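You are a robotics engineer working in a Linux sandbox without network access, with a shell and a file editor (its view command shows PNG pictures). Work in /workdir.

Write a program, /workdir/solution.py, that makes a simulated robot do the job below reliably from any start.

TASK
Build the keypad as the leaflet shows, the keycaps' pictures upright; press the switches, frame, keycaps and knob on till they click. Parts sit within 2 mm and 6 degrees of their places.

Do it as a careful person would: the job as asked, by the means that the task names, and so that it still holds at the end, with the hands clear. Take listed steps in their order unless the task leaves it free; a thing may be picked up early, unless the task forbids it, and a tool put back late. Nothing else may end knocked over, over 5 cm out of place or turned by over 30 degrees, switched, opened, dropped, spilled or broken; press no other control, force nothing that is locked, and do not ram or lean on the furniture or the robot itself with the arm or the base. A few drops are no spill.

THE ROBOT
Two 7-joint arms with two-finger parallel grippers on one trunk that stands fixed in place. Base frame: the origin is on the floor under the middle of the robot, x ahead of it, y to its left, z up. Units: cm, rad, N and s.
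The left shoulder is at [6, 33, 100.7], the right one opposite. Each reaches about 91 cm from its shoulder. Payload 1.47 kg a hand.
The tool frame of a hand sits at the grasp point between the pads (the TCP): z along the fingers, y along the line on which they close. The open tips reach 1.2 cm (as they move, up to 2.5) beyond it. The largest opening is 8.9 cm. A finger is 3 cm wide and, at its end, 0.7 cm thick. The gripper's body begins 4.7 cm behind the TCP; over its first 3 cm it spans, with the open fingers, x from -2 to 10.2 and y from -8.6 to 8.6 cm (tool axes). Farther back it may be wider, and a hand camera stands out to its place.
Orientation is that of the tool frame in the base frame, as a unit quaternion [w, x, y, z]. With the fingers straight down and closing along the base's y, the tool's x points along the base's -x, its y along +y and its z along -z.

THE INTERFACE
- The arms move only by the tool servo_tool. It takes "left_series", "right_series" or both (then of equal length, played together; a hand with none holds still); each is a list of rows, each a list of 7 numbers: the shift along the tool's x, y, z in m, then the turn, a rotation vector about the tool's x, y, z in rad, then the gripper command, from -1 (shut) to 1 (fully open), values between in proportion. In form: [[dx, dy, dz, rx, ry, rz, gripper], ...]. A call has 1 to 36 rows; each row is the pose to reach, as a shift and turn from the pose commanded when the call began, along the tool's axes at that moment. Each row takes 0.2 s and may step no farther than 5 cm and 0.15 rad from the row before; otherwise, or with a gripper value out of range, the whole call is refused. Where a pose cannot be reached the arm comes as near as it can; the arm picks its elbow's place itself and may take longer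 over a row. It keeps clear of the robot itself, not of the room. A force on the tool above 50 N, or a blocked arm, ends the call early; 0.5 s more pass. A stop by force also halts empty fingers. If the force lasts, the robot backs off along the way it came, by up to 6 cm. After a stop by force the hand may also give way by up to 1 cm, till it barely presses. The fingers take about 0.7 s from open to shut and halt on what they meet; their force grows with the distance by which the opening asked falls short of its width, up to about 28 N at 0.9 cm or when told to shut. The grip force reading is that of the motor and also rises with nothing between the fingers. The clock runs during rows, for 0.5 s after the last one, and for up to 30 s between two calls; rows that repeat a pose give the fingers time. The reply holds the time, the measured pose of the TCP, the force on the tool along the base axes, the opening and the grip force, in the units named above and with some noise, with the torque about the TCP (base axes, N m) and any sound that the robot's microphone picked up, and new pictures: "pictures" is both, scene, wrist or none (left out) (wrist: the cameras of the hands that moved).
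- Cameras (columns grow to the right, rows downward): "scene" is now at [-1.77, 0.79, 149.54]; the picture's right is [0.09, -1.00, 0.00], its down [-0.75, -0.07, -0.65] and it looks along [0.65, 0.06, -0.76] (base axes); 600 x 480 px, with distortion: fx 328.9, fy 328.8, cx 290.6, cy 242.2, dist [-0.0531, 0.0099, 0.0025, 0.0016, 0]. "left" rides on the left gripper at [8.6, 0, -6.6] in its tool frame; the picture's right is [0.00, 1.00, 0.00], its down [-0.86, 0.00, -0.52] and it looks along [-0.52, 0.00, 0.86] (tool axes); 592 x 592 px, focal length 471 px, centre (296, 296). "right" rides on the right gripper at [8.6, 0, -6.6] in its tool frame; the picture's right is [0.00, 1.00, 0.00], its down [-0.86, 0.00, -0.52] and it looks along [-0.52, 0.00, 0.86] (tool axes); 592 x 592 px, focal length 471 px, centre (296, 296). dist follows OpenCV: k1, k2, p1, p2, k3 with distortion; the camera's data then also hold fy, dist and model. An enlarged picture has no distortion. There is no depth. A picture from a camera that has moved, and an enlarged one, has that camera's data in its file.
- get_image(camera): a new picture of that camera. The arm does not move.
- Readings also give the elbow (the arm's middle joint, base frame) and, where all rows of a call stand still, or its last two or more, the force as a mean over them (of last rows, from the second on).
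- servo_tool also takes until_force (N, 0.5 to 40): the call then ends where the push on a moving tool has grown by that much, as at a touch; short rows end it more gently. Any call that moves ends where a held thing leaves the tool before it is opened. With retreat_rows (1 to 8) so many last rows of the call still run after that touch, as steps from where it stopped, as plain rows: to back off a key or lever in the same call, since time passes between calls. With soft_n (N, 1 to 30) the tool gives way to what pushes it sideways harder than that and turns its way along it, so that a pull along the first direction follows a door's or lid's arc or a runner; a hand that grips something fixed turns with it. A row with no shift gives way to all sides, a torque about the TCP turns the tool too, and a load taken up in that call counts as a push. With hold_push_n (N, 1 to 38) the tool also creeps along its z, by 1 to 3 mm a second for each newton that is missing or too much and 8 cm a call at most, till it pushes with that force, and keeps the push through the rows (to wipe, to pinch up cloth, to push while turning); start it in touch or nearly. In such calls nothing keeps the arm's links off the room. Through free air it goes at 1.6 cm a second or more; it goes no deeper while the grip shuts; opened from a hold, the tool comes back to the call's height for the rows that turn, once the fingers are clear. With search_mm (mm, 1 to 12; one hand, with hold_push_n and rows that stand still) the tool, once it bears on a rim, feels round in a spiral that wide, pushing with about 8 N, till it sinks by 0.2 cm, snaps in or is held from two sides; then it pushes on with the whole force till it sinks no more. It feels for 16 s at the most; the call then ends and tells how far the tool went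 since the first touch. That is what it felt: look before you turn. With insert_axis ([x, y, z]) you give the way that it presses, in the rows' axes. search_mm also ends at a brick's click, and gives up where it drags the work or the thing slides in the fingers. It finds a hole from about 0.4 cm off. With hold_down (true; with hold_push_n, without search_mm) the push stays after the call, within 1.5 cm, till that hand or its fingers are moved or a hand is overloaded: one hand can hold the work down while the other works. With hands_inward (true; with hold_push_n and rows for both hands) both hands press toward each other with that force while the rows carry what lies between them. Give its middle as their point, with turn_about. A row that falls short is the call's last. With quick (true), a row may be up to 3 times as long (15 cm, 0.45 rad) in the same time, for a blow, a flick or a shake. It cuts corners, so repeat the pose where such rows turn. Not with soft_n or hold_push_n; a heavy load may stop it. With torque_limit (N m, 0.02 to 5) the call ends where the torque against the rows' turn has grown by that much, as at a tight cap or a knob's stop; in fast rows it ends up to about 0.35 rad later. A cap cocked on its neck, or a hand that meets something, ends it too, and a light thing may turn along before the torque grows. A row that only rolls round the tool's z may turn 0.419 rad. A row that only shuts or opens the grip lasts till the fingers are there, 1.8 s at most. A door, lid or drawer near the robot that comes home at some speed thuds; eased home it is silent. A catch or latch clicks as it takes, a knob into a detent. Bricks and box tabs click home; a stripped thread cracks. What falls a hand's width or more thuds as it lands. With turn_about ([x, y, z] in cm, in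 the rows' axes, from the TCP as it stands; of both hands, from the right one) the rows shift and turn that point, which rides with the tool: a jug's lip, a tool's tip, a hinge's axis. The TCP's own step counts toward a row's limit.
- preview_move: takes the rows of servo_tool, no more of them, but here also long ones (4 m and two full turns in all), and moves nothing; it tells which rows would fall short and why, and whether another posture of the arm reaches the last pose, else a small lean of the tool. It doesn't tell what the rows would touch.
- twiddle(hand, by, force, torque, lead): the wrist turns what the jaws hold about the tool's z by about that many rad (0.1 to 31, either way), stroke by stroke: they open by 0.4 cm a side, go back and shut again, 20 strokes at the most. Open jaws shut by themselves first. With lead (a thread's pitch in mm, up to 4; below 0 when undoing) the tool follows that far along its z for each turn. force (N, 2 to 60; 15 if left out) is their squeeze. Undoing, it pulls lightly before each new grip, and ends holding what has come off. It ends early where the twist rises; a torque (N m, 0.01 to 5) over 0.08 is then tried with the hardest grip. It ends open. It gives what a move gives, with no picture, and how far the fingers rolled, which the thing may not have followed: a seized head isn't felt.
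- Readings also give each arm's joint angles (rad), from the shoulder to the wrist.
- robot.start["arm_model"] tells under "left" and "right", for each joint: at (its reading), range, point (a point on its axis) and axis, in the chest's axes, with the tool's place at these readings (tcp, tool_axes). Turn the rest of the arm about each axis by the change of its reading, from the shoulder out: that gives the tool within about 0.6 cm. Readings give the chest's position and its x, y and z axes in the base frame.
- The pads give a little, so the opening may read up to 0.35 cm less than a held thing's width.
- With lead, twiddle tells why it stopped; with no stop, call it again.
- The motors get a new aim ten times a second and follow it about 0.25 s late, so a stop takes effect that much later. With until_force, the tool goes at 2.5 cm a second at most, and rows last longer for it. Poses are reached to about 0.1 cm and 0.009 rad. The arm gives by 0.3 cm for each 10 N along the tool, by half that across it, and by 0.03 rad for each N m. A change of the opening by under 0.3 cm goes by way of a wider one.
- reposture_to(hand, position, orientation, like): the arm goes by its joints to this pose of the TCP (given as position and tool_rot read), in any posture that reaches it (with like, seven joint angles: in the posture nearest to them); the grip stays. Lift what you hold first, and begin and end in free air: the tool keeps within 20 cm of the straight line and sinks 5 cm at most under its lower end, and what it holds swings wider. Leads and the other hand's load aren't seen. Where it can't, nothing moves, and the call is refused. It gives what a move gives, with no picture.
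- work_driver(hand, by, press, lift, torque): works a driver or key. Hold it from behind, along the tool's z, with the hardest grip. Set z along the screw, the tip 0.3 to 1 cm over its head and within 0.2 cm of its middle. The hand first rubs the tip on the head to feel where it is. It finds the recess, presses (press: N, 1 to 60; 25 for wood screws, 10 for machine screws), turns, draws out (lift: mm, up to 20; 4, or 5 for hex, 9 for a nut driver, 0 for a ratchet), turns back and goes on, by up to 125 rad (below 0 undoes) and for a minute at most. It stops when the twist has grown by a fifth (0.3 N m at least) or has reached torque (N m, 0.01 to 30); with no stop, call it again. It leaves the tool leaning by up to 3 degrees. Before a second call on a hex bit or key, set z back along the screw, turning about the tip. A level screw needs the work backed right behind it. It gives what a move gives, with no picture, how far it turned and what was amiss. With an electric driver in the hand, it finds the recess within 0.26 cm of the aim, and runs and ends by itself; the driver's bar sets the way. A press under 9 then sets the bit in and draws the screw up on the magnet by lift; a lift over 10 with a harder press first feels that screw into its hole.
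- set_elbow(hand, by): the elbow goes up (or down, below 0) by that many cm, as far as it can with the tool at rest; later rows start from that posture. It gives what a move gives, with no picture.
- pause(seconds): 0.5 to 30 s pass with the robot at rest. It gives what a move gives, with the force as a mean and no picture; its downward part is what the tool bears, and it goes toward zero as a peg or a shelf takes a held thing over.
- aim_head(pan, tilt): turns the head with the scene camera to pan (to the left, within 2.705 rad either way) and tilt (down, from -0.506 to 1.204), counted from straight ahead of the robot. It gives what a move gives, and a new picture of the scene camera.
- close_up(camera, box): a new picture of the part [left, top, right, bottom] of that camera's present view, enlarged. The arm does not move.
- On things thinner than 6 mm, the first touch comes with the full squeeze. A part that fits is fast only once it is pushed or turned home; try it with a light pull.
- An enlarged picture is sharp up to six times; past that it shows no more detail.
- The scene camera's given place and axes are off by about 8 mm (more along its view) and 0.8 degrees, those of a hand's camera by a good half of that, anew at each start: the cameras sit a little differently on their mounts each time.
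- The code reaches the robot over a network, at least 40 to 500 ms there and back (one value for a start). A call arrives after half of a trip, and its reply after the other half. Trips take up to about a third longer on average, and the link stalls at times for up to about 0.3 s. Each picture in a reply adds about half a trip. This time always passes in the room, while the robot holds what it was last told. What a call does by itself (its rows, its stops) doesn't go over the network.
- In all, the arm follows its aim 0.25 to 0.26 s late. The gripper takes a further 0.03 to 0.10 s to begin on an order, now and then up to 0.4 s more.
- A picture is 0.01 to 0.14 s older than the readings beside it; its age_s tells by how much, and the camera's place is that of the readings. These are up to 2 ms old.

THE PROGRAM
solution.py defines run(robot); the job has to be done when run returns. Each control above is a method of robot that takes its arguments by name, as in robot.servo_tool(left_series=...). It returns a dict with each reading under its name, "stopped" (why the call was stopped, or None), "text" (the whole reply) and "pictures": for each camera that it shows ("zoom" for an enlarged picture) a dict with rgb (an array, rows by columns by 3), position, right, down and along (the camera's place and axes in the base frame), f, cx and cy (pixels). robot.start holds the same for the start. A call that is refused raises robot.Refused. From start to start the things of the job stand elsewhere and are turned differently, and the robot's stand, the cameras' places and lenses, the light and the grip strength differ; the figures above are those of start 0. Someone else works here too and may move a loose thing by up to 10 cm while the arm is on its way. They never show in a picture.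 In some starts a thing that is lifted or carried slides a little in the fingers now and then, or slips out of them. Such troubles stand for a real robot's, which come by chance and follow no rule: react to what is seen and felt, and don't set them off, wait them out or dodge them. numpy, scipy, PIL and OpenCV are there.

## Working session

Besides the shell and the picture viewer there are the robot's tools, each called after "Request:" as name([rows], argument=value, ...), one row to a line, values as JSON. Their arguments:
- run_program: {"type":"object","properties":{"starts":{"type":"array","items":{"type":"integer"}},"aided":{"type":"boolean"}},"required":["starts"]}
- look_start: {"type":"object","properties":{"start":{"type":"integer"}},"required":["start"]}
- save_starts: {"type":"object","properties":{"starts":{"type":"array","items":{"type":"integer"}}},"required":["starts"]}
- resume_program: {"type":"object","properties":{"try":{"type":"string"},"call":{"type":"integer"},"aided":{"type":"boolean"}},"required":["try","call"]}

Start 0 reads:
time_s: 0.0
left_position: [40.77, 21.88, 106.93]
left_tool_rot: [0.0, 0.0, 1.0, 0.0]
left_ft_force: [1.0, 0.5, 0.1]
left_ft_torque: [0.01, -0.02, -0.01]
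left_grip_width: 8.88
left_grip_force: 0.0
left_joint angles: [0.73, -0.414, -0.339, 2.126, -0.136, 1.41, -2.702]
left_elbow: [1.8, 38.96, 129.58]
right_position: [43.02, -17.02, 106.76]
right_tool_rot: [0.0, 0.0, 1.0, 0.0]
right_ft_force: [0.1, -0.3, 0.1]
right_ft_torque: [0.0, -0.02, 0.0]
right_grip_width: 8.88
right_grip_force: 0.0
right_joint angles: [0.707, -0.267, -0.258, 2.021, -0.07, 1.381, -2.672]
right_elbow: [4.76, -35.99, 130.55]
chest position: [-0.01, -0.0, 100.7]
chest axes: [[1.0, 0.0, 0.0], [0.0, 1.0, 0.0], [0.0, 0.0, 1.0]]
head pan, tilt: [0.094, 0.857]
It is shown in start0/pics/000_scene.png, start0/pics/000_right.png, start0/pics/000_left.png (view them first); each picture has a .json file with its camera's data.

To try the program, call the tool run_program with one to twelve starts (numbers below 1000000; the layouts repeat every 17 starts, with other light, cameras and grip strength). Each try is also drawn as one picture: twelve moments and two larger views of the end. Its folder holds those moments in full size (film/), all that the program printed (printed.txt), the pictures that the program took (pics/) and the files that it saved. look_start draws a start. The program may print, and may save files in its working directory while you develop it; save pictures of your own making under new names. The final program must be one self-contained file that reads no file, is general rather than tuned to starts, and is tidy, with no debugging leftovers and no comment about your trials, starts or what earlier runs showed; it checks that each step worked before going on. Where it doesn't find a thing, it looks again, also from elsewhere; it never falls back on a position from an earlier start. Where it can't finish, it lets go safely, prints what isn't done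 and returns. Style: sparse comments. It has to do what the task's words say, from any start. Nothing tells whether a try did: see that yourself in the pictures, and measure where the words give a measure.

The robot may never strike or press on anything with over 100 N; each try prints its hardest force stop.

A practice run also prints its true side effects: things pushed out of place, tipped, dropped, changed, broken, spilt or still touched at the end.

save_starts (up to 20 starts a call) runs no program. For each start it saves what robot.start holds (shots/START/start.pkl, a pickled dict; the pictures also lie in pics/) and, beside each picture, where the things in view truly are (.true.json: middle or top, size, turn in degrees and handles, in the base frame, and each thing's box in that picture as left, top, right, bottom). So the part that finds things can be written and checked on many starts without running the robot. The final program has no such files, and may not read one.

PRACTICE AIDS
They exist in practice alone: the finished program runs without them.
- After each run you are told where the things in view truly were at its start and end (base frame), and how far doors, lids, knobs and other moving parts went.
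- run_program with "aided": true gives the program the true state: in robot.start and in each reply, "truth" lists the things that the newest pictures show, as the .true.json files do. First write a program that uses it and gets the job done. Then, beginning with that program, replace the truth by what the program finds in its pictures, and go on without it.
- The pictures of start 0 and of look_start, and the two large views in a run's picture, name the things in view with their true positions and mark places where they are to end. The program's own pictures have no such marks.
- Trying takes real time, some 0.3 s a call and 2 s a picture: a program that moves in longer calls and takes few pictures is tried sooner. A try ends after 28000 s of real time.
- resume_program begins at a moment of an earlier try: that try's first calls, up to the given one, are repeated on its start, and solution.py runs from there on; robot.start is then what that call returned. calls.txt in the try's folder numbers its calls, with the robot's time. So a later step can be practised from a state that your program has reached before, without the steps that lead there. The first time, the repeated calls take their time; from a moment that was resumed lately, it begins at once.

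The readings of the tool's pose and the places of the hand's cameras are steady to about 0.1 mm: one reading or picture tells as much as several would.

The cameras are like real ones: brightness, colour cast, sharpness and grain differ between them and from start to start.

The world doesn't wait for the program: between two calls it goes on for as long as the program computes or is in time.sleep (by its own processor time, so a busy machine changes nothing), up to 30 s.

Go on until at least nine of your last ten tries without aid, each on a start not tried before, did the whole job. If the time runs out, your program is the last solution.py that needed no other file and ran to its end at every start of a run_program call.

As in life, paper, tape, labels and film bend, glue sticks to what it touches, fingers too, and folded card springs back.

```bash
cd /workdir; ls -laR . | head -50; cat start0/pics/*.json; nproc; free -g; python3 -c "import cv2, scipy, numpy; print(cv2.__version__, scipy.__version__, numpy.__version__)"
```

```text
.:
total 16
drwxr-xr-x  4 agent agent 4096 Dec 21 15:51 .
drwxr-xr-x 22 root  root  4096 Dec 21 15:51 ..
drwxr-xr-x  2 agent agent 4096 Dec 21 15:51 pics
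drwxr-xr-x  3 agent agent 4096 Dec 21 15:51 start0

./pics:
total 8
drwxr-xr-x 2 agent agent 4096 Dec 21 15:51 .
drwxr-xr-x 4 agent agent 4096 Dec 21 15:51 ..

./start0:
total 12
drwxr-xr-x 3 agent agent 4096 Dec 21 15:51 .
drwxr-xr-x 4 agent agent 4096 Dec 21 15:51 ..
drwxr-xr-x 2 agent agent 4096 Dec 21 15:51 pics

./start0/pics:
total 1108
drwxr-xr-x 2 agent agent   4096 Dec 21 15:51 .
drwxr-xr-x 3 agent agent   4096 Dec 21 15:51 ..
-rw-r--r-- 1 agent agent    193 Jan  1  1970 000_left.json
-rw-r--r-- 1 agent agent 375397 Jan  1  1970 000_left.png
-rw-r--r-- 1 agent agent    190 Jan  1  1970 000_right.json
-rw-r--r-- 1 agent agent 380666 Jan  1  1970 000_right.png
-rw-r--r-- 1 agent agent    272 Jan  1  1970 000_scene.json
-rw-r--r-- 1 agent agent 354438 Jan  1  1970 000_scene.png
{"position": [32.23, 21.95, 113.63], "right": [-0.0019, 1.0, 0.0004], "down": [0.8568, 0.0014, 0.5157], "along": [0.5157, 0.0014, -0.8568], "f": 471.2, "cx": 296.0, "cy": 296.0, "age_s": 0.086}{"position": [34.36, -16.98, 113.41], "right": [-0.0025, 1.0, -0.0], "down": [0.8565, 0.0022, 0.516], "along": [0.516, 0.0013, -0.8565], "f": 471.2, "cx": 296.0, "cy": 296.0, "age_s": 0.088}{"position": [-1.77, 0.79, 149.54], "right": [0.0933, -0.9956, 0.0], "down": [-0.7529, -0.0705, -0.6544], "along": [0.6515, 0.061, -0.7562], "f": 328.9, "cx": 290.6, "cy": 242.2, "fy": 328.8, "dist": [-0.0531, 0.0099, 0.0025, 0.0016, 0], "model": "radial", "age_s": 0.088}2
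               total        used        free      shared  buff/cache   available
Mem:               3           0           3           0           0           3
Swap:              0           0           0
4.12.0 1.16.1 2.3.5
```

View /workdir/start0/pics/000_scene.png

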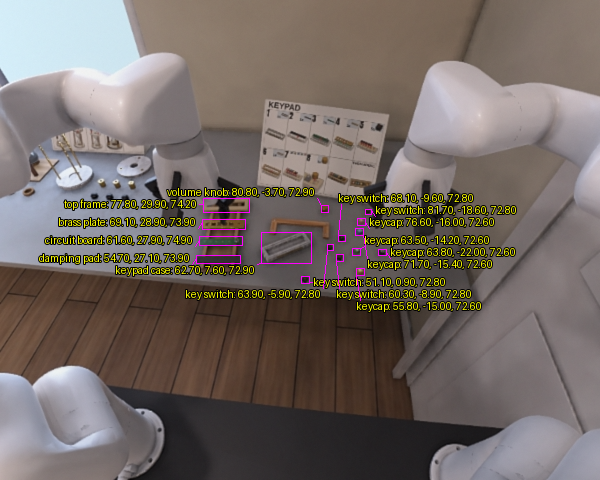

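View /workdir/start0/pics/000_right.png

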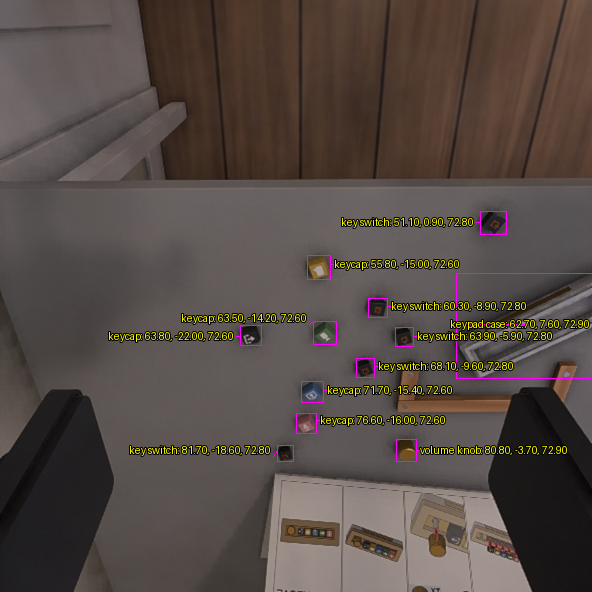

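View /workdir/start0/pics/000_left.png

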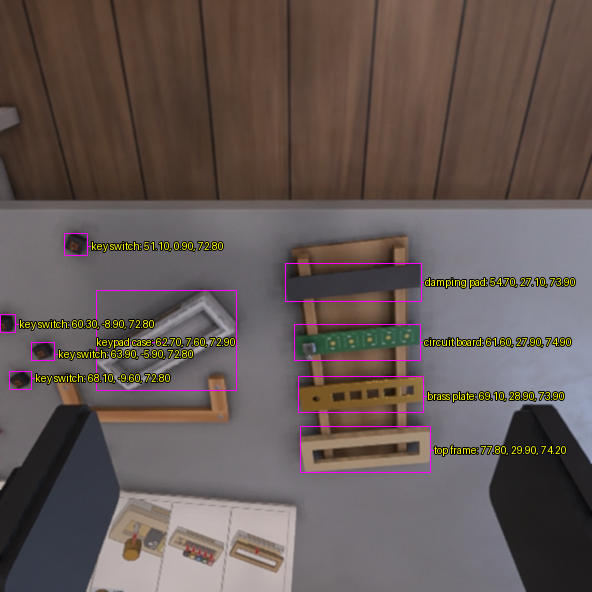

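Request:
save_starts(starts=[0,1,2,3,4,5,6,7,8,9,10,11,12,13,14,15,16])

```text
shots/0: start.pkl, pics/000_scene.true.json, pics/000_right.true.json, pics/000_left.true.json
shots/1: start.pkl, pics/000_scene.true.json, pics/000_right.true.json, pics/000_left.true.json
shots/2: start.pkl, pics/000_scene.true.json, pics/000_right.true.json, pics/000_left.true.json
shots/3: start.pkl, pics/000_scene.true.json, pics/000_right.true.json, pics/000_left.true.json
shots/4: start.pkl, pics/000_scene.true.json, pics/000_right.true.json, pics/000_left.true.json
shots/5: start.pkl, pics/000_scene.true.json, pics/000_right.true.json, pics/000_left.true.json
shots/6: start.pkl, pics/000_scene.true.json, pics/000_right.true.json, pics/000_left.true.json
shots/7: start.pkl, pics/000_scene.true.json, pics/000_right.true.json, pics/000_left.true.json
shots/8: start.pkl, pics/000_scene.true.json, pics/000_right.true.json, pics/000_left.true.json
shots/9: start.pkl, pics/000_scene.true.json, pics/000_right.true.json, pics/000_left.true.json
shots/10: start.pkl, pics/000_scene.true.json, pics/000_right.true.json, pics/000_left.true.json
shots/11: start.pkl, pics/000_scene.true.json, pics/000_right.true.json, pics/000_left.true.json
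shots/12: start.pkl, pics/000_scene.true.json, pics/000_right.true.json, pics/000_left.true.json
shots/13: start.pkl, pics/000_scene.true.json, pics/000_right.true.json, pics/000_left.true.json
shots/14: start.pkl, pics/000_scene.true.json, pics/000_right.true.json, pics/000_left.true.json
shots/15: start.pkl, pics/000_scene.true.json, pics/000_right.true.json, pics/000_left.true.json
shots/16: start.pkl, pics/000_scene.true.json, pics/000_right.true.json, pics/000_left.true.json
```

```bash
cd /workdir; cat > solution.py <<'E'
def run(robot):
    print(robot.start.keys())
    print({k:v for k,v in robot.start.items() if k not in('pictures',)})
    r=robot.close_up(camera="scene", box=[250,90,400,210])
    print(r['text'])
    r=robot.close_up(camera="scene", box=[255,95,330,155])
    r=robot.close_up(camera="scene", box=[320,100,395,160])
    r=robot.close_up(camera="scene", box=[255,140,330,200])
    r=robot.close_up(camera="scene", box=[315,145,390,205])
    r=robot.close_up(camera="left", box=[270,220,450,400])
    r=robot.close_up(camera="left", box=[270,320,450,500])
    r=robot.close_up(camera="left", box=[50,260,250,460])
    r=robot.close_up(camera="right", box=[230,240,430,440])
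    print({k:v for k,v in r['pictures']['zoom'].items() if k!='rgb'}, r['pictures']['zoom']['rgb'].shape)
E
```

```text
(no output)
```

Request:
run_program(starts=[0], aided=true)

```text
start 0: the program ran to its end; ended at 1 s after 9 calls; force stops 0; side effects: none; picture: runs/002_start0/film.png
truly, at the start (base frame, cm): keypad case middle [62.7, 7.6, 72.9], turned -57.0 degrees; damping pad middle [54.7, 27.1, 73.9], turned -83.0 degrees; circuit board middle [61.6, 27.9, 74.9], turned -83.0 degrees; brass plate middle [69.1, 28.9, 73.9], turned -83.0 degrees; key switch middle [51.1, 0.9, 72.8], turned -30.0 degrees; keycap middle [76.6, -16.0, 72.6], turned 117.0 degrees; key switch middle [60.3, -8.9, 72.8], turned -7.0 degrees; keycap middle [63.5, -14.2, 72.6], turned 42.0 degrees; key switch middle [81.7, -18.6, 72.8], turned 104.0 degrees; keycap middle [71.7, -15.4, 72.6], turned 127.0 degrees; key switch middle [63.9, -5.9, 72.8], turned -73.0 degrees; keycap middle [55.8, -15.0, 72.6], turned 18.0 degrees; key switch middle [68.1, -9.6, 72.8], turned 114.0 degrees; keycap middle [63.8, -22.0, 72.6], turned 102.0 degrees; top frame middle [77.8, 29.9, 74.2], turned -83.0 degrees; volume knob middle [80.8, -3.7, 72.9], turned -125.0 degrees
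truly, at the end (base frame, cm): keypad case middle [62.7, 7.6, 72.9], turned -57.0 degrees; damping pad middle [54.7, 27.1, 73.9], turned -83.0 degrees; circuit board middle [61.6, 27.9, 74.9], turned -83.0 degrees; brass plate middle [69.1, 28.9, 73.9], turned -83.0 degrees; key switch middle [51.1, 0.9, 72.8], turned -30.0 degrees; keycap middle [76.6, -16.0, 72.6], turned 117.0 degrees; key switch middle [60.3, -8.9, 72.8], turned -7.0 degrees; keycap middle [63.5, -14.2, 72.6], turned 42.0 degrees; key switch middle [81.7, -18.6, 72.8], turned 104.0 degrees; keycap middle [71.7, -15.4, 72.6], turned 127.0 degrees; key switch middle [63.9, -5.9, 72.8], turned -73.0 degrees; keycap middle [55.8, -15.0, 72.6], turned 18.0 degrees; key switch middle [68.1, -9.6, 72.8], turned 114.0 degrees; keycap middle [63.8, -22.0, 72.6], turned 102.0 degrees; top frame middle [77.8, 29.9, 74.2], turned -83.0 degrees; volume knob middle [80.8, -3.7, 72.9], turned -125.0 degrees
': 0, 'foot_top_z': [72.0, 73.6]}, {'name': 'keycap', 'centre': [55.8, -15.0, 72.6], 'size': [1.8, 1.8, 1.2], 'yaw': 18.0, 'tilt': 0, 'foot_top_z': [72.0, 73.1]}, {'name': 'key switch', 'centre': [68.1, -9.6, 72.8], 'size': [1.6, 1.6, 1.6], 'yaw': 114.0, 'tilt': 0, 'foot_top_z': [72.0, 73.6]}, {'name': 'keycap', 'centre': [63.8, -22.0, 72.6], 'size': [1.8, 1.8, 1.2], 'yaw': 102.0, 'tilt': 0, 'foot_top_z': [72.0, 73.1]}, {'name': 'top frame', 'centre': [77.8, 29.9, 74.2], 'size': [15.3, 5.4, 0.9], 'yaw': -83.0, 'tilt': 0, 'foot_top_z': [73.8, 74.7]}, {'name': 'volume knob', 'centre': [80.8, -3.7, 72.9], 'size': [2.1, 2.1, 1.8], 'yaw': -125.0, 'tilt': 0, 'foot_top_z': [72.0, 73.7]}], 'arm_model': {'left': {'at': [0.73007, -0.41364, -0.3379, 2.12616, -0.13544, 1.40953, -2.70107], 'range': [[-3.05433, 3.05433],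 [-2.02458, 2.05949], [-3.05433, 3.05433], [-0.05236, 3.15905], [-3.05433, 3.05433], [-1.65806, 3.10669], [-3.05433, 3.05433]], 'point': [[6.0, 33.0, 0.0], [6.0, 33.0, 0.0], [-2.78, 40.85, 26.83], [1.76, 39.13, 28.82], [33.9, 25.13, 30.9], [33.9, 25.13, 30.9], [40.78, 21.89, 21.2]], 'axis': [[0.0, 0.0, -1.0], [0.6669, 0.7451, 0.0], [0.2995, -0.2681, -0.9157], [0.403, 0.9055, -0.1333], [-0.8928, 0.421, 0.1605], [0.4265, 0.9045, 0.0], [0.0, 0.0, 1.0]], 'slides': [False, False, False, False, False, False, False], 'tcp': [40.78, 21.89, 6.22], 'tool_axes': [[-1.0, 0.0, 0.0], [0.0, 1.0, 0.0], [0.0, 0.0, -1.0]]}, 'right': {'at': [0.70599, -0.26704, -0.25813, 2.02057, -0.06894, 1.38003, -2.67192], 'range': [[-3.05433, 3.05433], [-2.02458, 2.05949], [-3.05433, 3.05433], [-0.05236, 3.15905], [-3.05433, 3.05433], [-1.65806, 3.10669], [-3.05433, 3.05433]], 'point': [[6.0, -33.0, 0.0], [6.0, -33.0, 0.0], [0.12, -38.02, 28.26], [4.71, -35.86, 29.6], [36.25, -20.45, 30.7], [36.25, -20.45, 30.7], [43.03, -17.01, 21.01]], 'axis': [[0.0, 0.0, 1.0], [-0.6488, 0.761, 0.0], [-0.2008, -0.1712, 0.9645], [-0.4399, 0.8955, 0.0674], [0.8756, 0.4444, -0.1894], [-0.4526, 0.8917, -0.0003], [0.0003, -0.0002, -1.0]], 'slides': [False, False, False, False, False, False, False], 'tcp': [43.03, -17.02, 6.03], 'tool_axes': [[-1.0, -0.0001, -0.0003], [-0.0001, 1.0, -0.0002], [0.0003, -0.0002, -1.0]]}}}
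3.89 times; it has an f, cx and cy of its own
{'position': array([ 34.36, -16.98, 113.41]), 'right': array([-0.0026,  1.    , -0.    ]), 'down': array([0.8565, 0.0022, 0.516 ]), 'along': array([ 0.516 ,  0.0013, -0.8565]), 'f': 1394.8, 'cx': 195.4, 'cy': 165.8, 'age_s': 0.085} (592, 592, 3)
```

```bash
cd /workdir; ls -R runs; cat runs/002_start0/printed.txt | head -c 7000; cat shots/0/pics/000_left.true.json; cat runs/002_start0/calls.txt
```

```text
runs:
002_start0

runs/002_start0:
calls.txt
film
film.png
pics
printed.txt
solution.py

runs/002_start0/film:
00_0s.png
01_0s.png
02_0s.png
03_0s.png
04_0s.png
05_0s.png
06_1s.png
07_1s.png
08_1s.png
09_1s.png
10_1s.png
11_1s.png

runs/002_start0/pics:
000_left.json
000_left.png
000_right.json
000_right.png
000_scene.json
000_scene.png
001_zoom.json
001_zoom.png
002_zoom.json
002_zoom.png
003_zoom.json
003_zoom.png
004_zoom.json
004_zoom.png
005_zoom.json
005_zoom.png
006_zoom.json
006_zoom.png
007_zoom.json
007_zoom.png
008_zoom.json
008_zoom.png
009_zoom.json
009_zoom.png
dict_keys(['stopped', 'text', 'time_s', 'left_position', 'left_tool_rot', 'left_ft_force', 'left_ft_torque', 'left_grip_width', 'left_grip_force', 'left_joint angles', 'left_elbow', 'right_position', 'right_tool_rot', 'right_ft_force', 'right_ft_torque', 'right_grip_width', 'right_grip_force', 'right_joint angles', 'right_elbow', 'chest position', 'chest axes', 'head pan, tilt', 'truth', 'pictures', 'arm_model'])
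{'stopped': None, 'text': 'time_s: 0.0\nleft_position: [40.77, 21.88, 106.93]\nleft_tool_rot: [0.0, 0.0, 1.0, 0.0]\nleft_ft_force: [1.0, 0.5, 0.1]\nleft_ft_torque: [0.01, -0.02, -0.01]\nleft_grip_width: 8.88\nleft_grip_force: 0.0\nleft_joint angles: [0.73, -0.414, -0.339, 2.126, -0.136, 1.41, -2.702]\nleft_elbow: [1.8, 38.96, 129.58]\nright_position: [43.02, -17.02, 106.76]\nright_tool_rot: [0.0, 0.0, 1.0, 0.0]\nright_ft_force: [0.1, -0.3, 0.1]\nright_ft_torque: [0.0, -0.02, 0.0]\nright_grip_width: 8.88\nright_grip_force: 0.0\nright_joint angles: [0.707, -0.267, -0.258, 2.021, -0.07, 1.381, -2.672]\nright_elbow: [4.76, -35.99, 130.55]\nchest position: [-0.01, -0.0, 100.7]\nchest axes: [[1.0, 0.0, 0.0], [0.0, 1.0, 0.0], [0.0, 0.0, 1.0]]\nhead pan, tilt: [0.094, 0.857]', 'time_s': 0.0, 'left_position': [40.77, 21.88, 106.93], 'left_tool_rot': [0.0, 0.0, 1.0, 0.0], 'left_ft_force': [1.0, 0.5, 0.1], 'left_ft_torque': [0.01, -0.02, -0.01], 'left_grip_width': 8.88, 'left_grip_force': 0.0, 'left_joint angles': [0.73, -0.414, -0.339, 2.126, -0.136, 1.41, -2.702], 'left_elbow': [1.8, 38.96, 129.58], 'right_position': [43.02, -17.02, 106.76], 'right_tool_rot': [0.0, 0.0, 1.0, 0.0], 'right_ft_force': [0.1, -0.3, 0.1], 'right_ft_torque': [0.0, -0.02, 0.0], 'right_grip_width': 8.88, 'right_grip_force': 0.0, 'right_joint angles': [0.707, -0.267, -0.258, 2.021, -0.07, 1.381, -2.672], 'right_elbow': [4.76, -35.99, 130.55], 'chest position': [-0.01, -0.0, 100.7], 'chest axes': [[1.0, 0.0, 0.0], [0.0, 1.0, 0.0], [0.0, 0.0, 1.0]], 'head pan, tilt': [0.094, 0.857], 'truth': [{'name': 'keypad case', 'centre': [62.7, 7.6, 72.9], 'size': [15.1, 5.2, 1.8], 'yaw': -57.0, 'tilt': 0, 'foot_top_z': [72.0, 73.7]}, {'name': 'damping pad', 'centre': [54.7, 27.1, 73.9], 'size': [12.8, 2.6, 0.2], 'yaw':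 -83.0, 'tilt': 0, 'foot_top_z': [73.8, 74.0]}, {'name': 'circuit board', 'centre': [61.6, 27.9, 74.9], 'size': [12.9, 2.6, 2.2], 'yaw': -83.0, 'tilt': 0, 'foot_top_z': [73.8, 76.0]}, {'name': 'brass plate', 'centre': [69.1, 28.9, 73.9], 'size': [13.7, 3.6, 0.3], 'yaw': -83.0, 'tilt': 0, 'foot_top_z': [73.8, 74.1]}, {'name': 'key switch', 'centre': [51.1, 0.9, 72.8], 'size': [1.6, 1.6, 1.6], 'yaw': -30.0, 'tilt': 0, 'foot_top_z': [72.0, 73.6]}, {'name': 'keycap', 'centre': [76.6, -16.0, 72.6], 'size': [1.8, 1.8, 1.2], 'yaw': 117.0, 'tilt': 0, 'foot_top_z': [72.0, 73.1]}, {'name': 'key switch', 'centre': [60.3, -8.9, 72.8], 'size': [1.6, 1.6, 1.6], 'yaw': -7.0, 'tilt': 0, 'foot_top_z': [72.0, 73.6]}, {'name': 'keycap', 'centre': [63.5, -14.2, 72.6], 'size': [1.8, 1.8, 1.2], 'yaw': 42.0, 'tilt': 0, 'foot_top_z': [72.0, 73.1]}, {'name': 'key switch', 'centre': [81.7, -18.6, 72.8], 'size': [1.6, 1.6, 1.6], 'yaw': 104.0, 'tilt': 0, 'foot_top_z': [72.0, 73.6]}, {'name': 'keycap', 'centre': [71.7, -15.4, 72.6], 'size': [1.8, 1.8, 1.2], 'yaw': 127.0, 'tilt': 0, 'foot_top_z': [72.0, 73.1]}, {'name': 'key switch', 'centre': [63.9, -5.9, 72.8], 'size': [1.6, 1.6, 1.6], 'yaw': -73.0, 'tilt': 0, 'foot_top_z': [72.0, 73.6]}, {'name': 'keycap', 'centre': [55.8, -15.0, 72.6], 'size': [1.8, 1.8, 1.2], 'yaw': 18.0, 'tilt': 0, 'foot_top_z': [72.0, 73.1]}, {'name': 'key switch', 'centre': [68.1, -9.6, 72.8], 'size': [1.6, 1.6, 1.6], 'yaw': 114.0, 'tilt': 0, 'foot_top_z': [72.0, 73.6]}, {'name': 'keycap', 'centre': [63.8, -22.0, 72.6], 'size': [1.8, 1.8, 1.2], 'yaw': 102.0, 'tilt': 0, 'foot_top_z': [72.0, 73.1]}, {'name': 'top frame', 'centre': [77.8, 29.9, 74.2], 'size': [15.3, 5.4, 0.9], 'yaw': -83.0, 'tilt': 0, 'foot_top_z': [73.8, 74.7]}, {'name': 'volume knob', 'centre': [80.8, -3.7, 72.9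], 'size': [2.1, 2.1, 1.8], 'yaw': -125.0, 'tilt': 0, 'foot_top_z': [72.0, 73.7]}], 'arm_model': {'left': {'at': [0.73007, -0.41364, -0.3379, 2.12616, -0.13544, 1.40953, -2.70107], 'range': [[-3.05433, 3.05433], [-2.02458, 2.05949], [-3.05433, 3.05433], [-0.05236, 3.15905], [-3.05433, 3.05433], [-1.65806, 3.10669], [-3.05433, 3.05433]], 'point': [[6.0, 33.0, 0.0], [6.0, 33.0, 0.0], [-2.78, 40.85, 26.83], [1.76, 39.13, 28.82], [33.9, 25.13, 30.9], [33.9, 25.13, 30.9], [40.78, 21.89, 21.2]], 'axis': [[0.0, 0.0, -1.0], [0.6669, 0.7451, 0.0], [0.2995, -0.2681, -0.9157], [0.403, 0.9055, -0.1333], [-0.8928, 0.421, 0.1605], [0.4265, 0.9045, 0.0], [0.0, 0.0, 1.0]], 'slides': [False, False, False, False, False, False, False], 'tcp': [40.78, 21.89, 6.22], 'tool_axes': [[-1.0, 0.0, 0.0], [0.0, 1.0, 0.0], [0.0, 0.0, -1.0]]}, 'right': {'at': [0.70599, -0.26704, -0.25813, 2.02057, -0.06894, 1.38003, -2.67192], 'range': [[-3.05433, 3.05433], [-2.02458, 2.05949], [-3.05433, 3.05433], [-0.05236, 3.15905], [-3.05433, 3.05433], [-1.65806, 3.10669], [-3.05433, 3.05433]], 'point': [[6.0, -33.0, 0.0], [6.0, -33.0, 0.0], [0.12, -38.02, 28.26], [4.71, -35.86, 29.6], [36.25, -20.45, 30.7], [36.25, -20.45, 30.7], [43.03, -17.01, 21.01]], 'axis': [[0.0, 0.0, 1.0], [-0.6488, 0.761, 0.0], [-0.2008, -0.1712, 0.9645], [-0.4399, 0.8955, 0.0674], [0.8756, 0.4444, -0.1894], [-0.4526, 0.8917, -0.0003], [0.0003, -0.0002, -1.0]], 'slides': [False, False, False, False, False, False, False], 'tcp': [43.03, -17.02, 6.03], 'tool_axes': [[-1.0, -0.0001, -0.0003], [-0.0001, 1.0, -0.0002], [0.0003, -0.0002, -1.0]]}}}
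3.89 times; it has an f, cx and cy of its own
{'position': array([ 34.36, -16.98, 113.41]), 'right': array([-0.0026,  1.    , -0.    ]), 'down': array([0.8565, 0.0022, 0.516 ]), 'along': array([ 0.516 ,  0.0013, -0.8565]), 'f': 1394.8, 'cx': 195.4, 'cy': 165.8, 'age_s': 0.085} (592, 592, 3)
{"time_s": 0.0, "things": [{"name": "keypad case", "centre": [62.7, 7.6, 72.9], "size": [15.1, 5.2, 1.8], "yaw": -57.0, "tilt": 0, "foot_top_z": [72.0, 73.7], "box": [96, 290, 236, 390]}, {"name": "damping pad", "centre": [54.7, 27.1, 73.9], "size": [12.8, 2.6, 0.2], "yaw": -83.0, "tilt": 0, "foot_top_z": [73.8, 74.0], "box": [285, 263, 421, 301]}, {"name": "circuit board", "centre": [61.6, 27.9, 74.9], "size": [12.9, 2.6, 2.2], "yaw": -83.0, "tilt": 0, "foot_top_z": [73.8, 76.0], "box": [294, 324, 420, 360]}, {"name": "brass plate", "centre": [69.1, 28.9, 73.9], "size": [13.7, 3.6, 0.3], "yaw": -83.0, "tilt": 0, "foot_top_z": [73.8, 74.1], "box": [298, 376, 423, 412]}, {"name": "key switch", "centre": [51.1, 0.9, 72.8], "size": [1.6, 1.6, 1.6], "yaw": -30.0, "tilt": 0, "foot_top_z": [72.0, 73.6], "box": [64, 233, 87, 255]}, {"name": "keycap", "centre": [76.6, -16.0, 72.6], "size": [1.8, 1.8, 1.2], "yaw": 117.0, "tilt": 0, "foot_top_z": [72.0, 73.1]}, {"name": "key switch", "centre": [60.3, -8.9, 72.8], "size": [1.6, 1.6, 1.6], "yaw": -7.0, "tilt": 0, "foot_top_z": [72.0, 73.6], "box": [0, 314, 15, 332]}, {"name": "keycap", "centre": [63.5, -14.2, 72.6], "size": [1.8, 1.8, 1.2], "yaw": 42.0, "tilt": 0, "foot_top_z": [72.0, 73.1]}, {"name": "key switch", "centre": [81.7, -18.6, 72.8], "size": [1.6, 1.6, 1.6], "yaw": 104.0, "tilt": 0, "foot_top_z": [72.0, 73.6]}, {"name": "keycap", "centre": [71.7, -15.4, 72.6], "size": [1.8, 1.8, 1.2], "yaw": 127.0, "tilt": 0, "foot_top_z": [72.0, 73.1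]}, {"name": "key switch", "centre": [63.9, -5.9, 72.8], "size": [1.6, 1.6, 1.6], "yaw": -73.0, "tilt": 0, "foot_top_z": [72.0, 73.6], "box": [31, 342, 54, 360]}, {"name": "keycap", "centre": [55.8, -15.0, 72.6], "size": [1.8, 1.8, 1.2], "yaw": 18.0, "tilt": 0, "foot_top_z": [72.0, 73.1]}, {"name": "key switch", "centre": [68.1, -9.6, 72.8], "size": [1.6, 1.6, 1.6], "yaw": 114.0, "tilt": 0, "foot_top_z": [72.0, 73.6], "box": [9, 371, 31, 389]}, {"name": "keycap", "centre": [63.8, -22.0, 72.6], "size": [1.8, 1.8, 1.2], "yaw": 102.0, "tilt": 0, "foot_top_z": [72.0, 73.1]}, {"name": "top frame", "centre": [77.8, 29.9, 74.2], "size": [15.3, 5.4, 0.9], "yaw": -83.0, "tilt": 0, "foot_top_z": [73.8, 74.7], "box": [300, 426, 430, 472]}, {"name": "volume knob", "centre": [80.8, -3.7, 72.9], "size": [2.1, 2.1, 1.8], "yaw": -125.0, "tilt": 0, "foot_top_z": [72.0, 73.7]}]}1 0.1 s close_up
2 0.2 s close_up
3 0.4 s close_up
4 0.5 s close_up
5 0.7 s close_up
6 0.8 s close_up
7 0.9 s close_up
8 1.1 s close_up
9 1.2 s close_up
```

View /workdir/runs/002_start0/film.png

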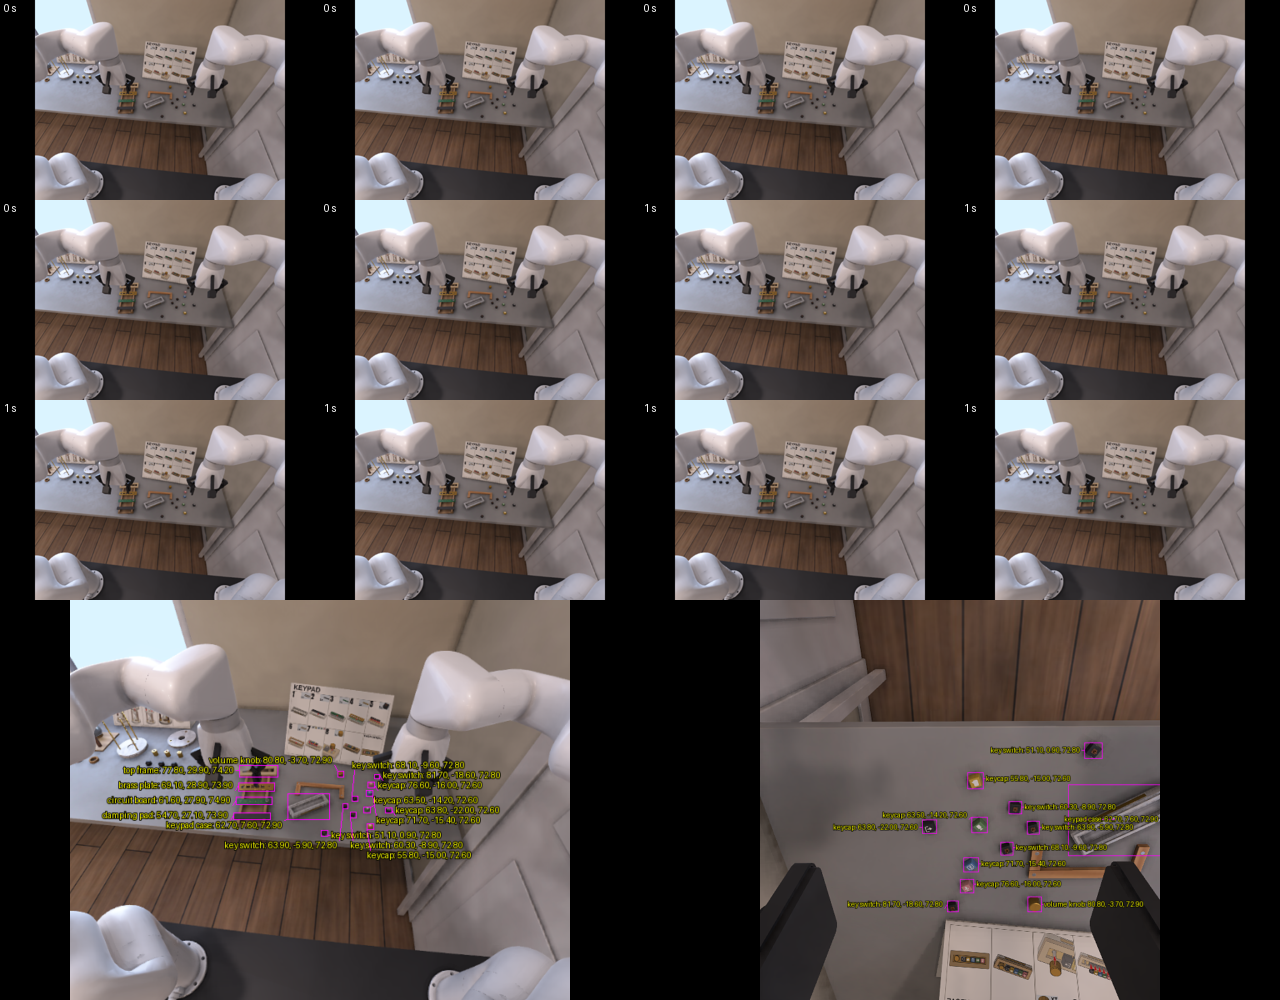

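View /workdir/runs/002_start0/pics/001_zoom.png

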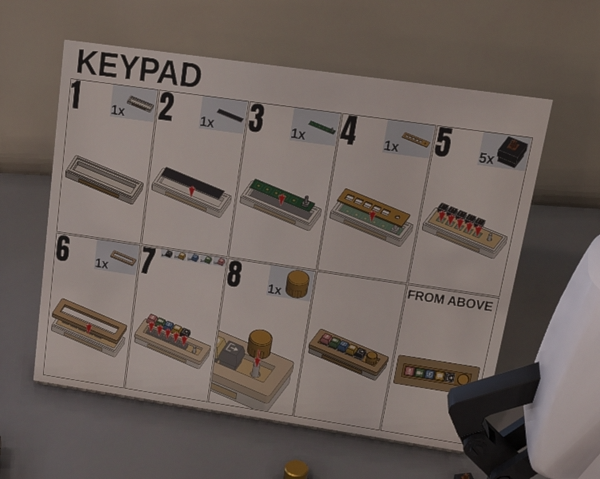

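```bash
cd /workdir; mkdir -p v; cat > mont.py <<'E'
import sys, cv2, numpy as np
def mont(files,out,cols=2,size=None,label=True):
    ims=[cv2.imread(f) if isinstance(f,str) else f for f in files]
    if size: ims=[cv2.resize(i,(size,int(size*i.shape[0]/i.shape[1])),interpolation=cv2.INTER_AREA if size<i.shape[1] else cv2.INTER_CUBIC) for i in ims]
    h=max(i.shape[0] for i in ims); w=max(i.shape[1] for i in ims)
    rows=(len(ims)+cols-1)//cols
    M=np.zeros((rows*h,cols*w,3),np.uint8)
    for k,i in enumerate(ims):
        i=i.copy()
        if label and isinstance(files[k],str):
            cv2.putText(i,files[k].split('/')[-1][:-4] if 'shots' not in files[k] else files[k].split('/')[1],(3,14),0,0.45,(0,255,255),1)
        M[k//cols*h:k//cols*h+i.shape[0],k%cols*w:k%cols*w+i.shape[1]]=i
    cv2.imwrite(out,M)
if __name__=='__main__':
    mont(sys.argv[4:],sys.argv[1],int(sys.argv[2]),int(sys.argv[3]) or None)
E
P=runs/002_start0/pics; python3 mont.py v/a.png 2 0 $P/00[2-5]_zoom.png; python3 mont.py v/b.png 2 0 $P/00[6-9]_zoom.png
```

```text
(no output)
```

View /workdir/v/a.png

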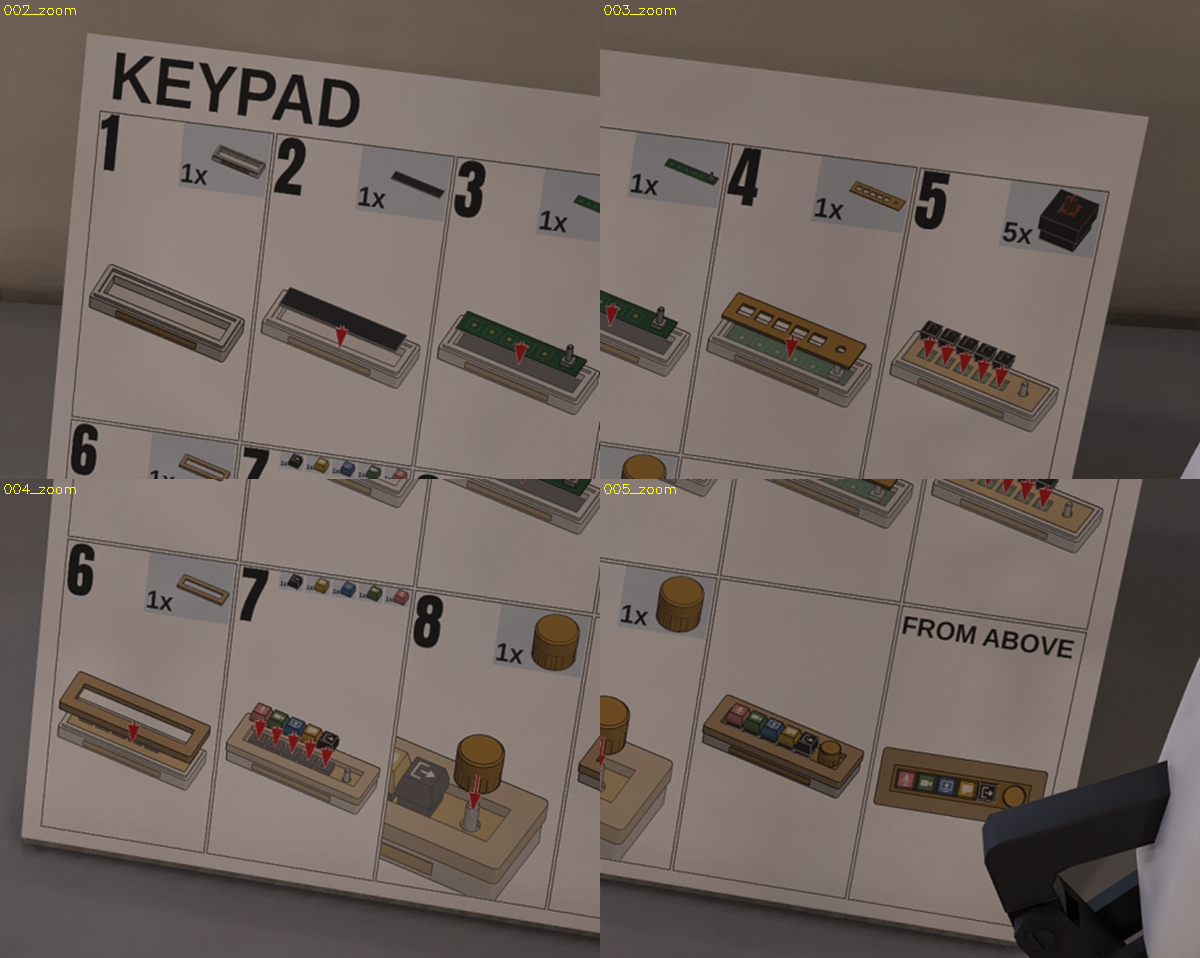

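View /workdir/v/b.png

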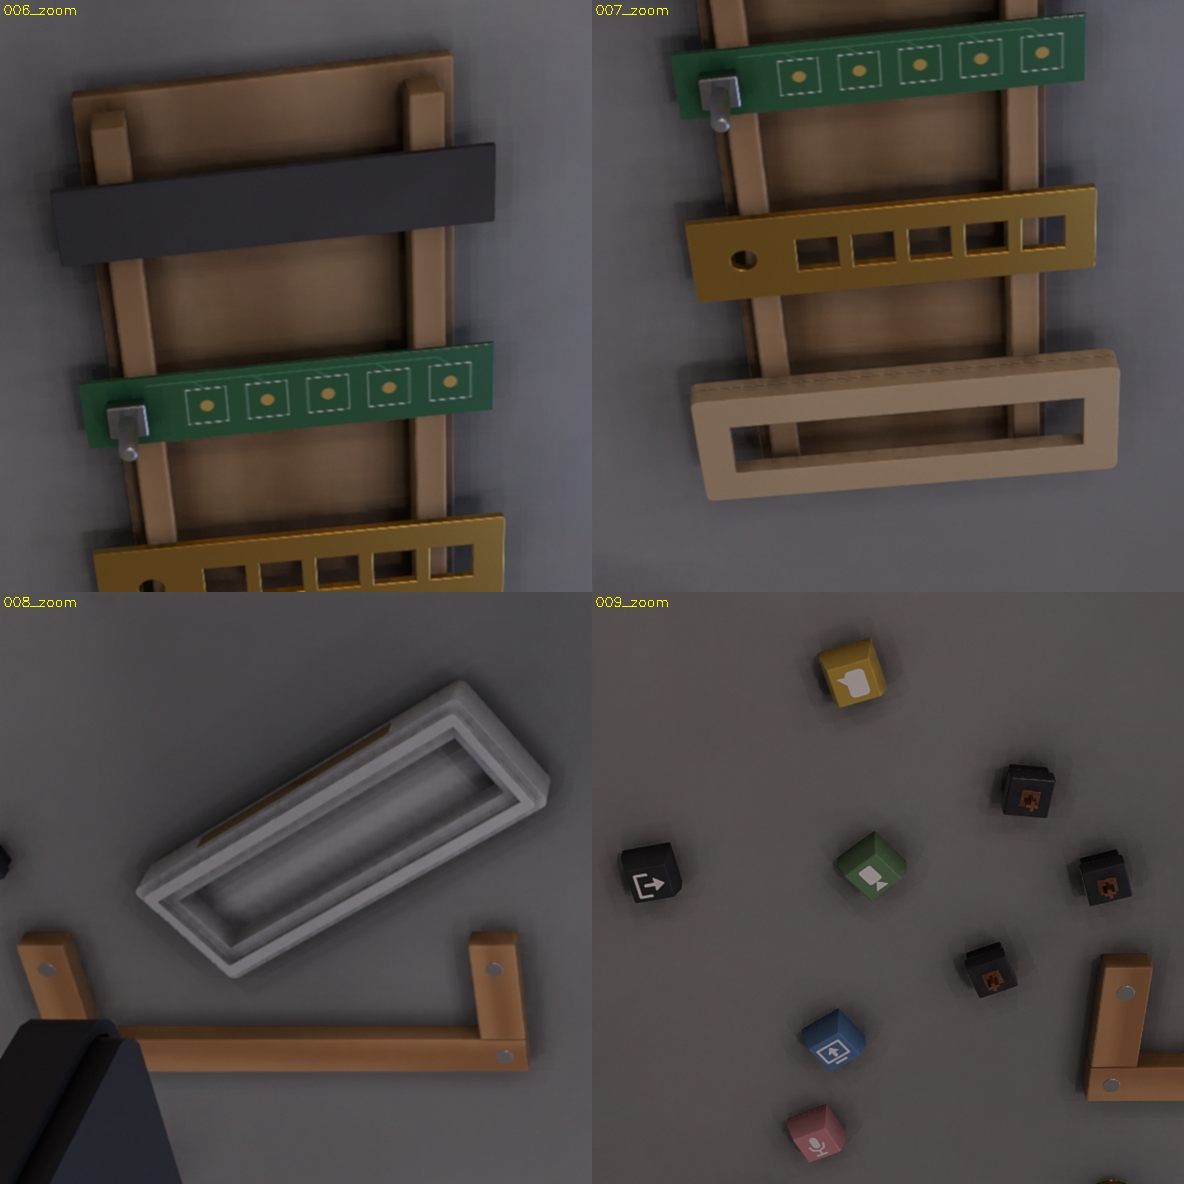

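```bash
cd /workdir; python3 - <<'E'
import pickle, cv2, json, numpy as np
from mont import mont
ims=[]
for s in range(17):
    d=pickle.load(open(f'shots/{s}/start.pkl','rb'))
    im=d['pictures']['scene']['rgb'][:,:,::-1].copy()
    im=im[60:340,100:500].copy()
    cv2.putText(im,str(s),(3,14),0,0.5,(0,255,255),1)
    ims.append(im)
    th={}
    for c in('scene','left','right'):
        for t in json.load(open(f'shots/{s}/pics/000_{c}.true.json'))['things']:
            th[(t['name'],tuple(t['centre']))]=t
    print(s,d['left_position'],d['right_position'],d['head pan, tilt'],d['chest position'])
    print('   ',' | '.join(f"{t['name'].split()[-1]} {t['centre'][0]:.0f},{t['centre'][1]:.0f} {t['yaw']:.0f}" for t in th.values()), list(th.values())[0]['foot_top_z'])
mont(ims[:9],'v/a.png',3,500); mont(ims[9:],'v/b.png',3,500)
E
```

```text
0 [40.77, 21.88, 106.93] [43.02, -17.02, 106.76] [0.094, 0.857] [-0.01, -0.0, 100.7]
    case 63,8 -57 | pad 55,27 -83 | board 62,28 -83 | plate 69,29 -83 | switch 51,1 -30 | keycap 77,-16 117 | switch 60,-9 -7 | keycap 64,-14 42 | switch 82,-19 104 | keycap 72,-15 127 | switch 64,-6 -73 | keycap 56,-15 18 | switch 68,-10 114 | keycap 64,-22 102 | frame 78,30 -83 | knob 81,-4 -125 [72.0, 73.7]
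1 [44.86, 11.41, 98.52] [59.93, -27.27, 99.18] [0.099, 0.763] [-0.02, -0.01, 100.71]
    case 70,-6 -90 | pad 57,18 -88 | board 64,18 -88 | plate 72,18 -88 | switch 76,-22 84 | keycap 70,-19 -81 | switch 52,-24 -151 | keycap 79,-8 -5 | switch 72,-34 66 | keycap 64,-1 79 | switch 52,-10 -57 | keycap 56,-8 -51 | switch 63,-34 120 | keycap 60,-5 95 | frame 81,19 -88 | knob 81,2 109 [72.0, 73.7]
2 [41.42, 20.62, 104.78] [42.65, -17.92, 103.93] [-0.105, 0.677] [0.0, 0.0, 100.72]
    case 57,12 177 | pad 54,24 -90 | board 61,24 -90 | plate 68,24 -90 | switch 76,-12 53 | keycap 62,-7 -102 | switch 74,-24 1 | keycap 69,1 -8 | switch 68,8 81 | keycap 78,-6 -4 | switch 52,1 -107 | keycap 68,-9 46 | switch 52,-15 -80 | keycap 59,2 144 | frame 77,24 -90 | knob 59,-12 -144 [72.0, 73.7]
3 [45.6, -7.87, 97.41] [40.48, -49.8, 106.74] [-0.618, 0.806] [0.01, 0.01, 100.71]
    case 56,-43 -135 | pad 59,-18 -127 | board 64,-22 -127 | plate 70,-27 -127 | switch 37,-48 138 | keycap 36,-65 -123 | switch 50,-34 85 | switch 50,-24 -166 | keycap 38,-55 14 | switch 40,-50 -107 | switch 44,-61 -15 | keycap 62,-50 90 | frame 78,-32 -127 | knob 45,-43 -138 | rest 68,-25 -127 | leaflet 70,-67 -130 [72.0, 73.7]
4 [44.2, 13.7, 98.12] [48.03, -28.62, 102.06] [-0.012, 0.853] [-0.01, 0.0, 100.7]
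    case 70,-6 -90 | pad 57,15 -68 | board 64,18 -68 | plate 70,21 -68 | switch 62,3 -108 | keycap 55,-38 164 | switch 54,5 -68 | keycap 74,-36 -175 | switch 62,-10 -57 | keycap 64,-28 -124 | switch 76,-21 -125 | keycap 76,-28 7 | switch 80,-0 55 | keycap 64,-4 -32 | frame 78,24 -68 | knob 53,-17 -18 [72.0, 73.7]
5 [48.02, 23.38, 96.99] [55.4, -18.43, 96.03] [-0.005, 0.853] [0.02, 0.01, 100.68]
    case 70,4 -90 | pad 58,26 -95 | board 65,26 -95 | plate 72,25 -95 | switch 55,14 50 | keycap 68,-18 -59 | switch 64,1 -155 | keycap 81,-4 -82 | switch 59,15 -6 | keycap 57,-1 94 | switch 54,3 -57 | keycap 82,-22 54 | switch 65,-24 -28 | keycap 82,12 144 | frame 81,24 -95 | knob 57,-18 -128 [72.0, 73.7]
6 [43.42, 16.06, 106.62] [39.93, -23.43, 106.89] [-0.012, 0.85] [0.0, -0.02, 100.71]
    case 67,2 -114 | pad 57,26 -102 | board 64,24 -102 | plate 72,22 -102 | switch 56,9 136 | keycap 81,-5 -133 | switch 58,-7 -37 | keycap 56,-14 102 | switch 86,0 105 | keycap 74,-30 40 | switch 77,2 -108 | keycap 54,-6 -145 | switch 66,-23 171 | keycap 73,-23 31 | frame 80,21 -102 | knob 57,-22 46 [72.0, 73.7]
7 [44.27, 13.51, 100.49] [41.67, -20.15, 106.72] [-0.042, 0.878] [-0.02, 0.0, 100.69]
    case 63,2 -172 | pad 54,29 -98 | board 61,28 -98 | plate 69,27 -98 | switch 58,-15 117 | keycap 65,-18 -42 | switch 55,-27 25 | keycap 52,-19 48 | switch 80,-5 -18 | keycap 60,-6 134 | switch 68,-14 -91 | keycap 62,-32 -136 | switch 59,-19 -51 | keycap 78,13 -156 | frame 78,26 -98 | knob 61,9 91 [72.0, 73.7]
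8 [43.95, 14.55, 105.27] [40.09, -23.15, 104.38] [-0.042, 0.864] [0.01, -0.01, 100.69]
    case 59,8 87 | pad 56,24 -81 | board 63,25 -81 | plate 70,27 -81 | switch 82,4 -108 | keycap 75,-22 155 | switch 65,-14 125 | keycap 80,13 -128 | switch 83,-14 79 | keycap 63,-21 89 | switch 69,2 -98 | keycap 64,-7 140 | switch 65,-31 20 | keycap 60,-11 -14 | frame 79,28 -81 | knob 57,-4 68 [72.0, 73.7]
9 [52.18, 18.19, 96.14] [38.86, -25.14, 96.25] [0.023, 0.857] [-0.01, -0.0, 100.7]
    case 70,4 -90 | pad 55,24 -76 | board 62,26 -76 | plate 69,27 -76 | switch 62,-16 -71 | keycap 50,8 60 | switch 77,-12 -154 | keycap 58,9 -74 | switch 60,-3 -21 | keycap 62,-31 -26 | switch 60,-10 -107 | keycap 68,-35 171 | switch 68,-22 -103 | keycap 58,-25 -159 | frame 78,30 -76 | knob 83,-24 174 [72.0, 73.7]
10 [55.61, 22.19, 98.5] [44.25, -13.54, 105.98] [-0.19, 0.709] [0.02, -0.0, 100.7]
    case 70,-6 -90 | pad 56,19 -87 | board 63,20 -87 | plate 71,20 -87 | switch 74,-20 -146 | keycap 72,-31 110 | switch 72,8 -87 | keycap 54,-21 120 | switch 61,0 32 | keycap 81,-1 106 | switch 62,-22 -117 | keycap 83,-21 64 | switch 54,-4 -149 | keycap 56,-36 -9 | frame 79,20 -87 | knob 60,-7 96 [72.0, 73.7]
11 [42.22, 18.99, 105.77] [43.74, -15.13, 104.25] [0.079, 0.89] [0.01, -0.01, 100.7]
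    case 65,1 88 | pad 56,30 -114 | board 62,27 -114 | plate 69,24 -114 | switch 82,2 -15 | keycap 64,-22 -156 | switch 55,-9 124 | keycap 71,-21 8 | switch 58,-25 81 | keycap 75,-30 -21 | switch 76,-14 -106 | keycap 56,-15 125 | switch 57,4 91 | keycap 77,-21 -20 | frame 77,20 -114 | knob 50,4 -112 [72.0, 73.7]
12 [42.38, 18.6, 102.19] [33.45, -20.36, 96.98] [0.01, 0.833] [0.01, -0.01, 100.7]
    case 70,-1 -90 | pad 58,24 -90 | board 65,24 -90 | plate 72,24 -90 | switch 76,3 -64 | keycap 58,-10 -92 | switch 71,-14 -144 | keycap 69,-23 -50 | switch 73,-27 98 | keycap 62,-5 -105 | switch 66,-14 -55 | keycap 58,-18 55 | switch 83,-9 4 | keycap 69,-33 8 | frame 81,24 -90 | knob 53,-23 -155 [72.0, 73.7]
13 [45.96, -5.43, 102.04] [36.0, -50.64, 96.16] [-0.625, 0.712] [0.0, 0.01, 100.72]
    case 56,-43 -135 | pad 61,-15 -135 | board 66,-20 -135 | plate 71,-25 -135 | switch 46,-67 96 | keycap 33,-52 -85 | switch 31,-43 -15 | keycap 50,-38 126 | switch 60,-66 12 | keycap 39,-43 28 | switch 42,-50 -168 | keycap 36,-50 -52 | switch 46,-30 -4 | keycap 58,-33 -111 | frame 78,-31 -135 | knob 51,-59 -77 [72.0, 73.7]
14 [46.61, 26.1, 100.73] [50.32, -18.88, 96.56] [-0.066, 0.737] [0.0, -0.0, 100.72]
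    case 57,8 30 | pad 57,31 -107 | board 64,29 -107 | plate 71,26 -107 | switch 60,-13 131 | keycap 84,7 -117 | switch 70,3 0 | keycap 78,-28 -130 | switch 80,-4 -156 | keycap 73,-15 -147 | switch 59,-7 -78 | keycap 64,-2 24 | switch 58,-22 -118 | keycap 71,-22 -114 | frame 79,24 -107 | knob 53,-2 -127 [72.0, 73.7]
15 [40.2, 22.94, 105.75] [44.75, -11.75, 103.25] [0.164, 0.881] [0.01, 0.01, 100.71]
    case 70,4 -90 | pad 57,30 -98 | board 64,29 -98 | plate 71,28 -98 | switch 79,8 43 | keycap 58,-14 -134 | switch 58,9 65 | keycap 62,-10 140 | switch 64,-1 127 | keycap 57,1 -57 | switch 76,-2 -75 | keycap 70,17 -175 | switch 63,-20 -104 | keycap 74,-16 -145 | frame 80,26 -98 | knob 51,-1 -59 [72.0, 73.7]
16 [46.2, -2.77, 101.25] [43.98, -46.62, 101.06] [-0.463, 0.894] [0.0, -0.01, 100.7]
    case 56,-43 -135 | pad 64,-17 -127 | board 70,-21 -127 | plate 76,-26 -127 | switch 50,-36 152 | keycap 51,-61 96 | switch 36,-49 -27 | keycap 46,-51 -15 | switch 37,-39 -22 | switch 46,-44 -126 | keycap 65,-34 108 | switch 37,-61 -133 | keycap 42,-36 154 | frame 82,-31 -127 | knob 45,-33 113 | leaflet 80,-57 -137 [72.0, 73.7]
```

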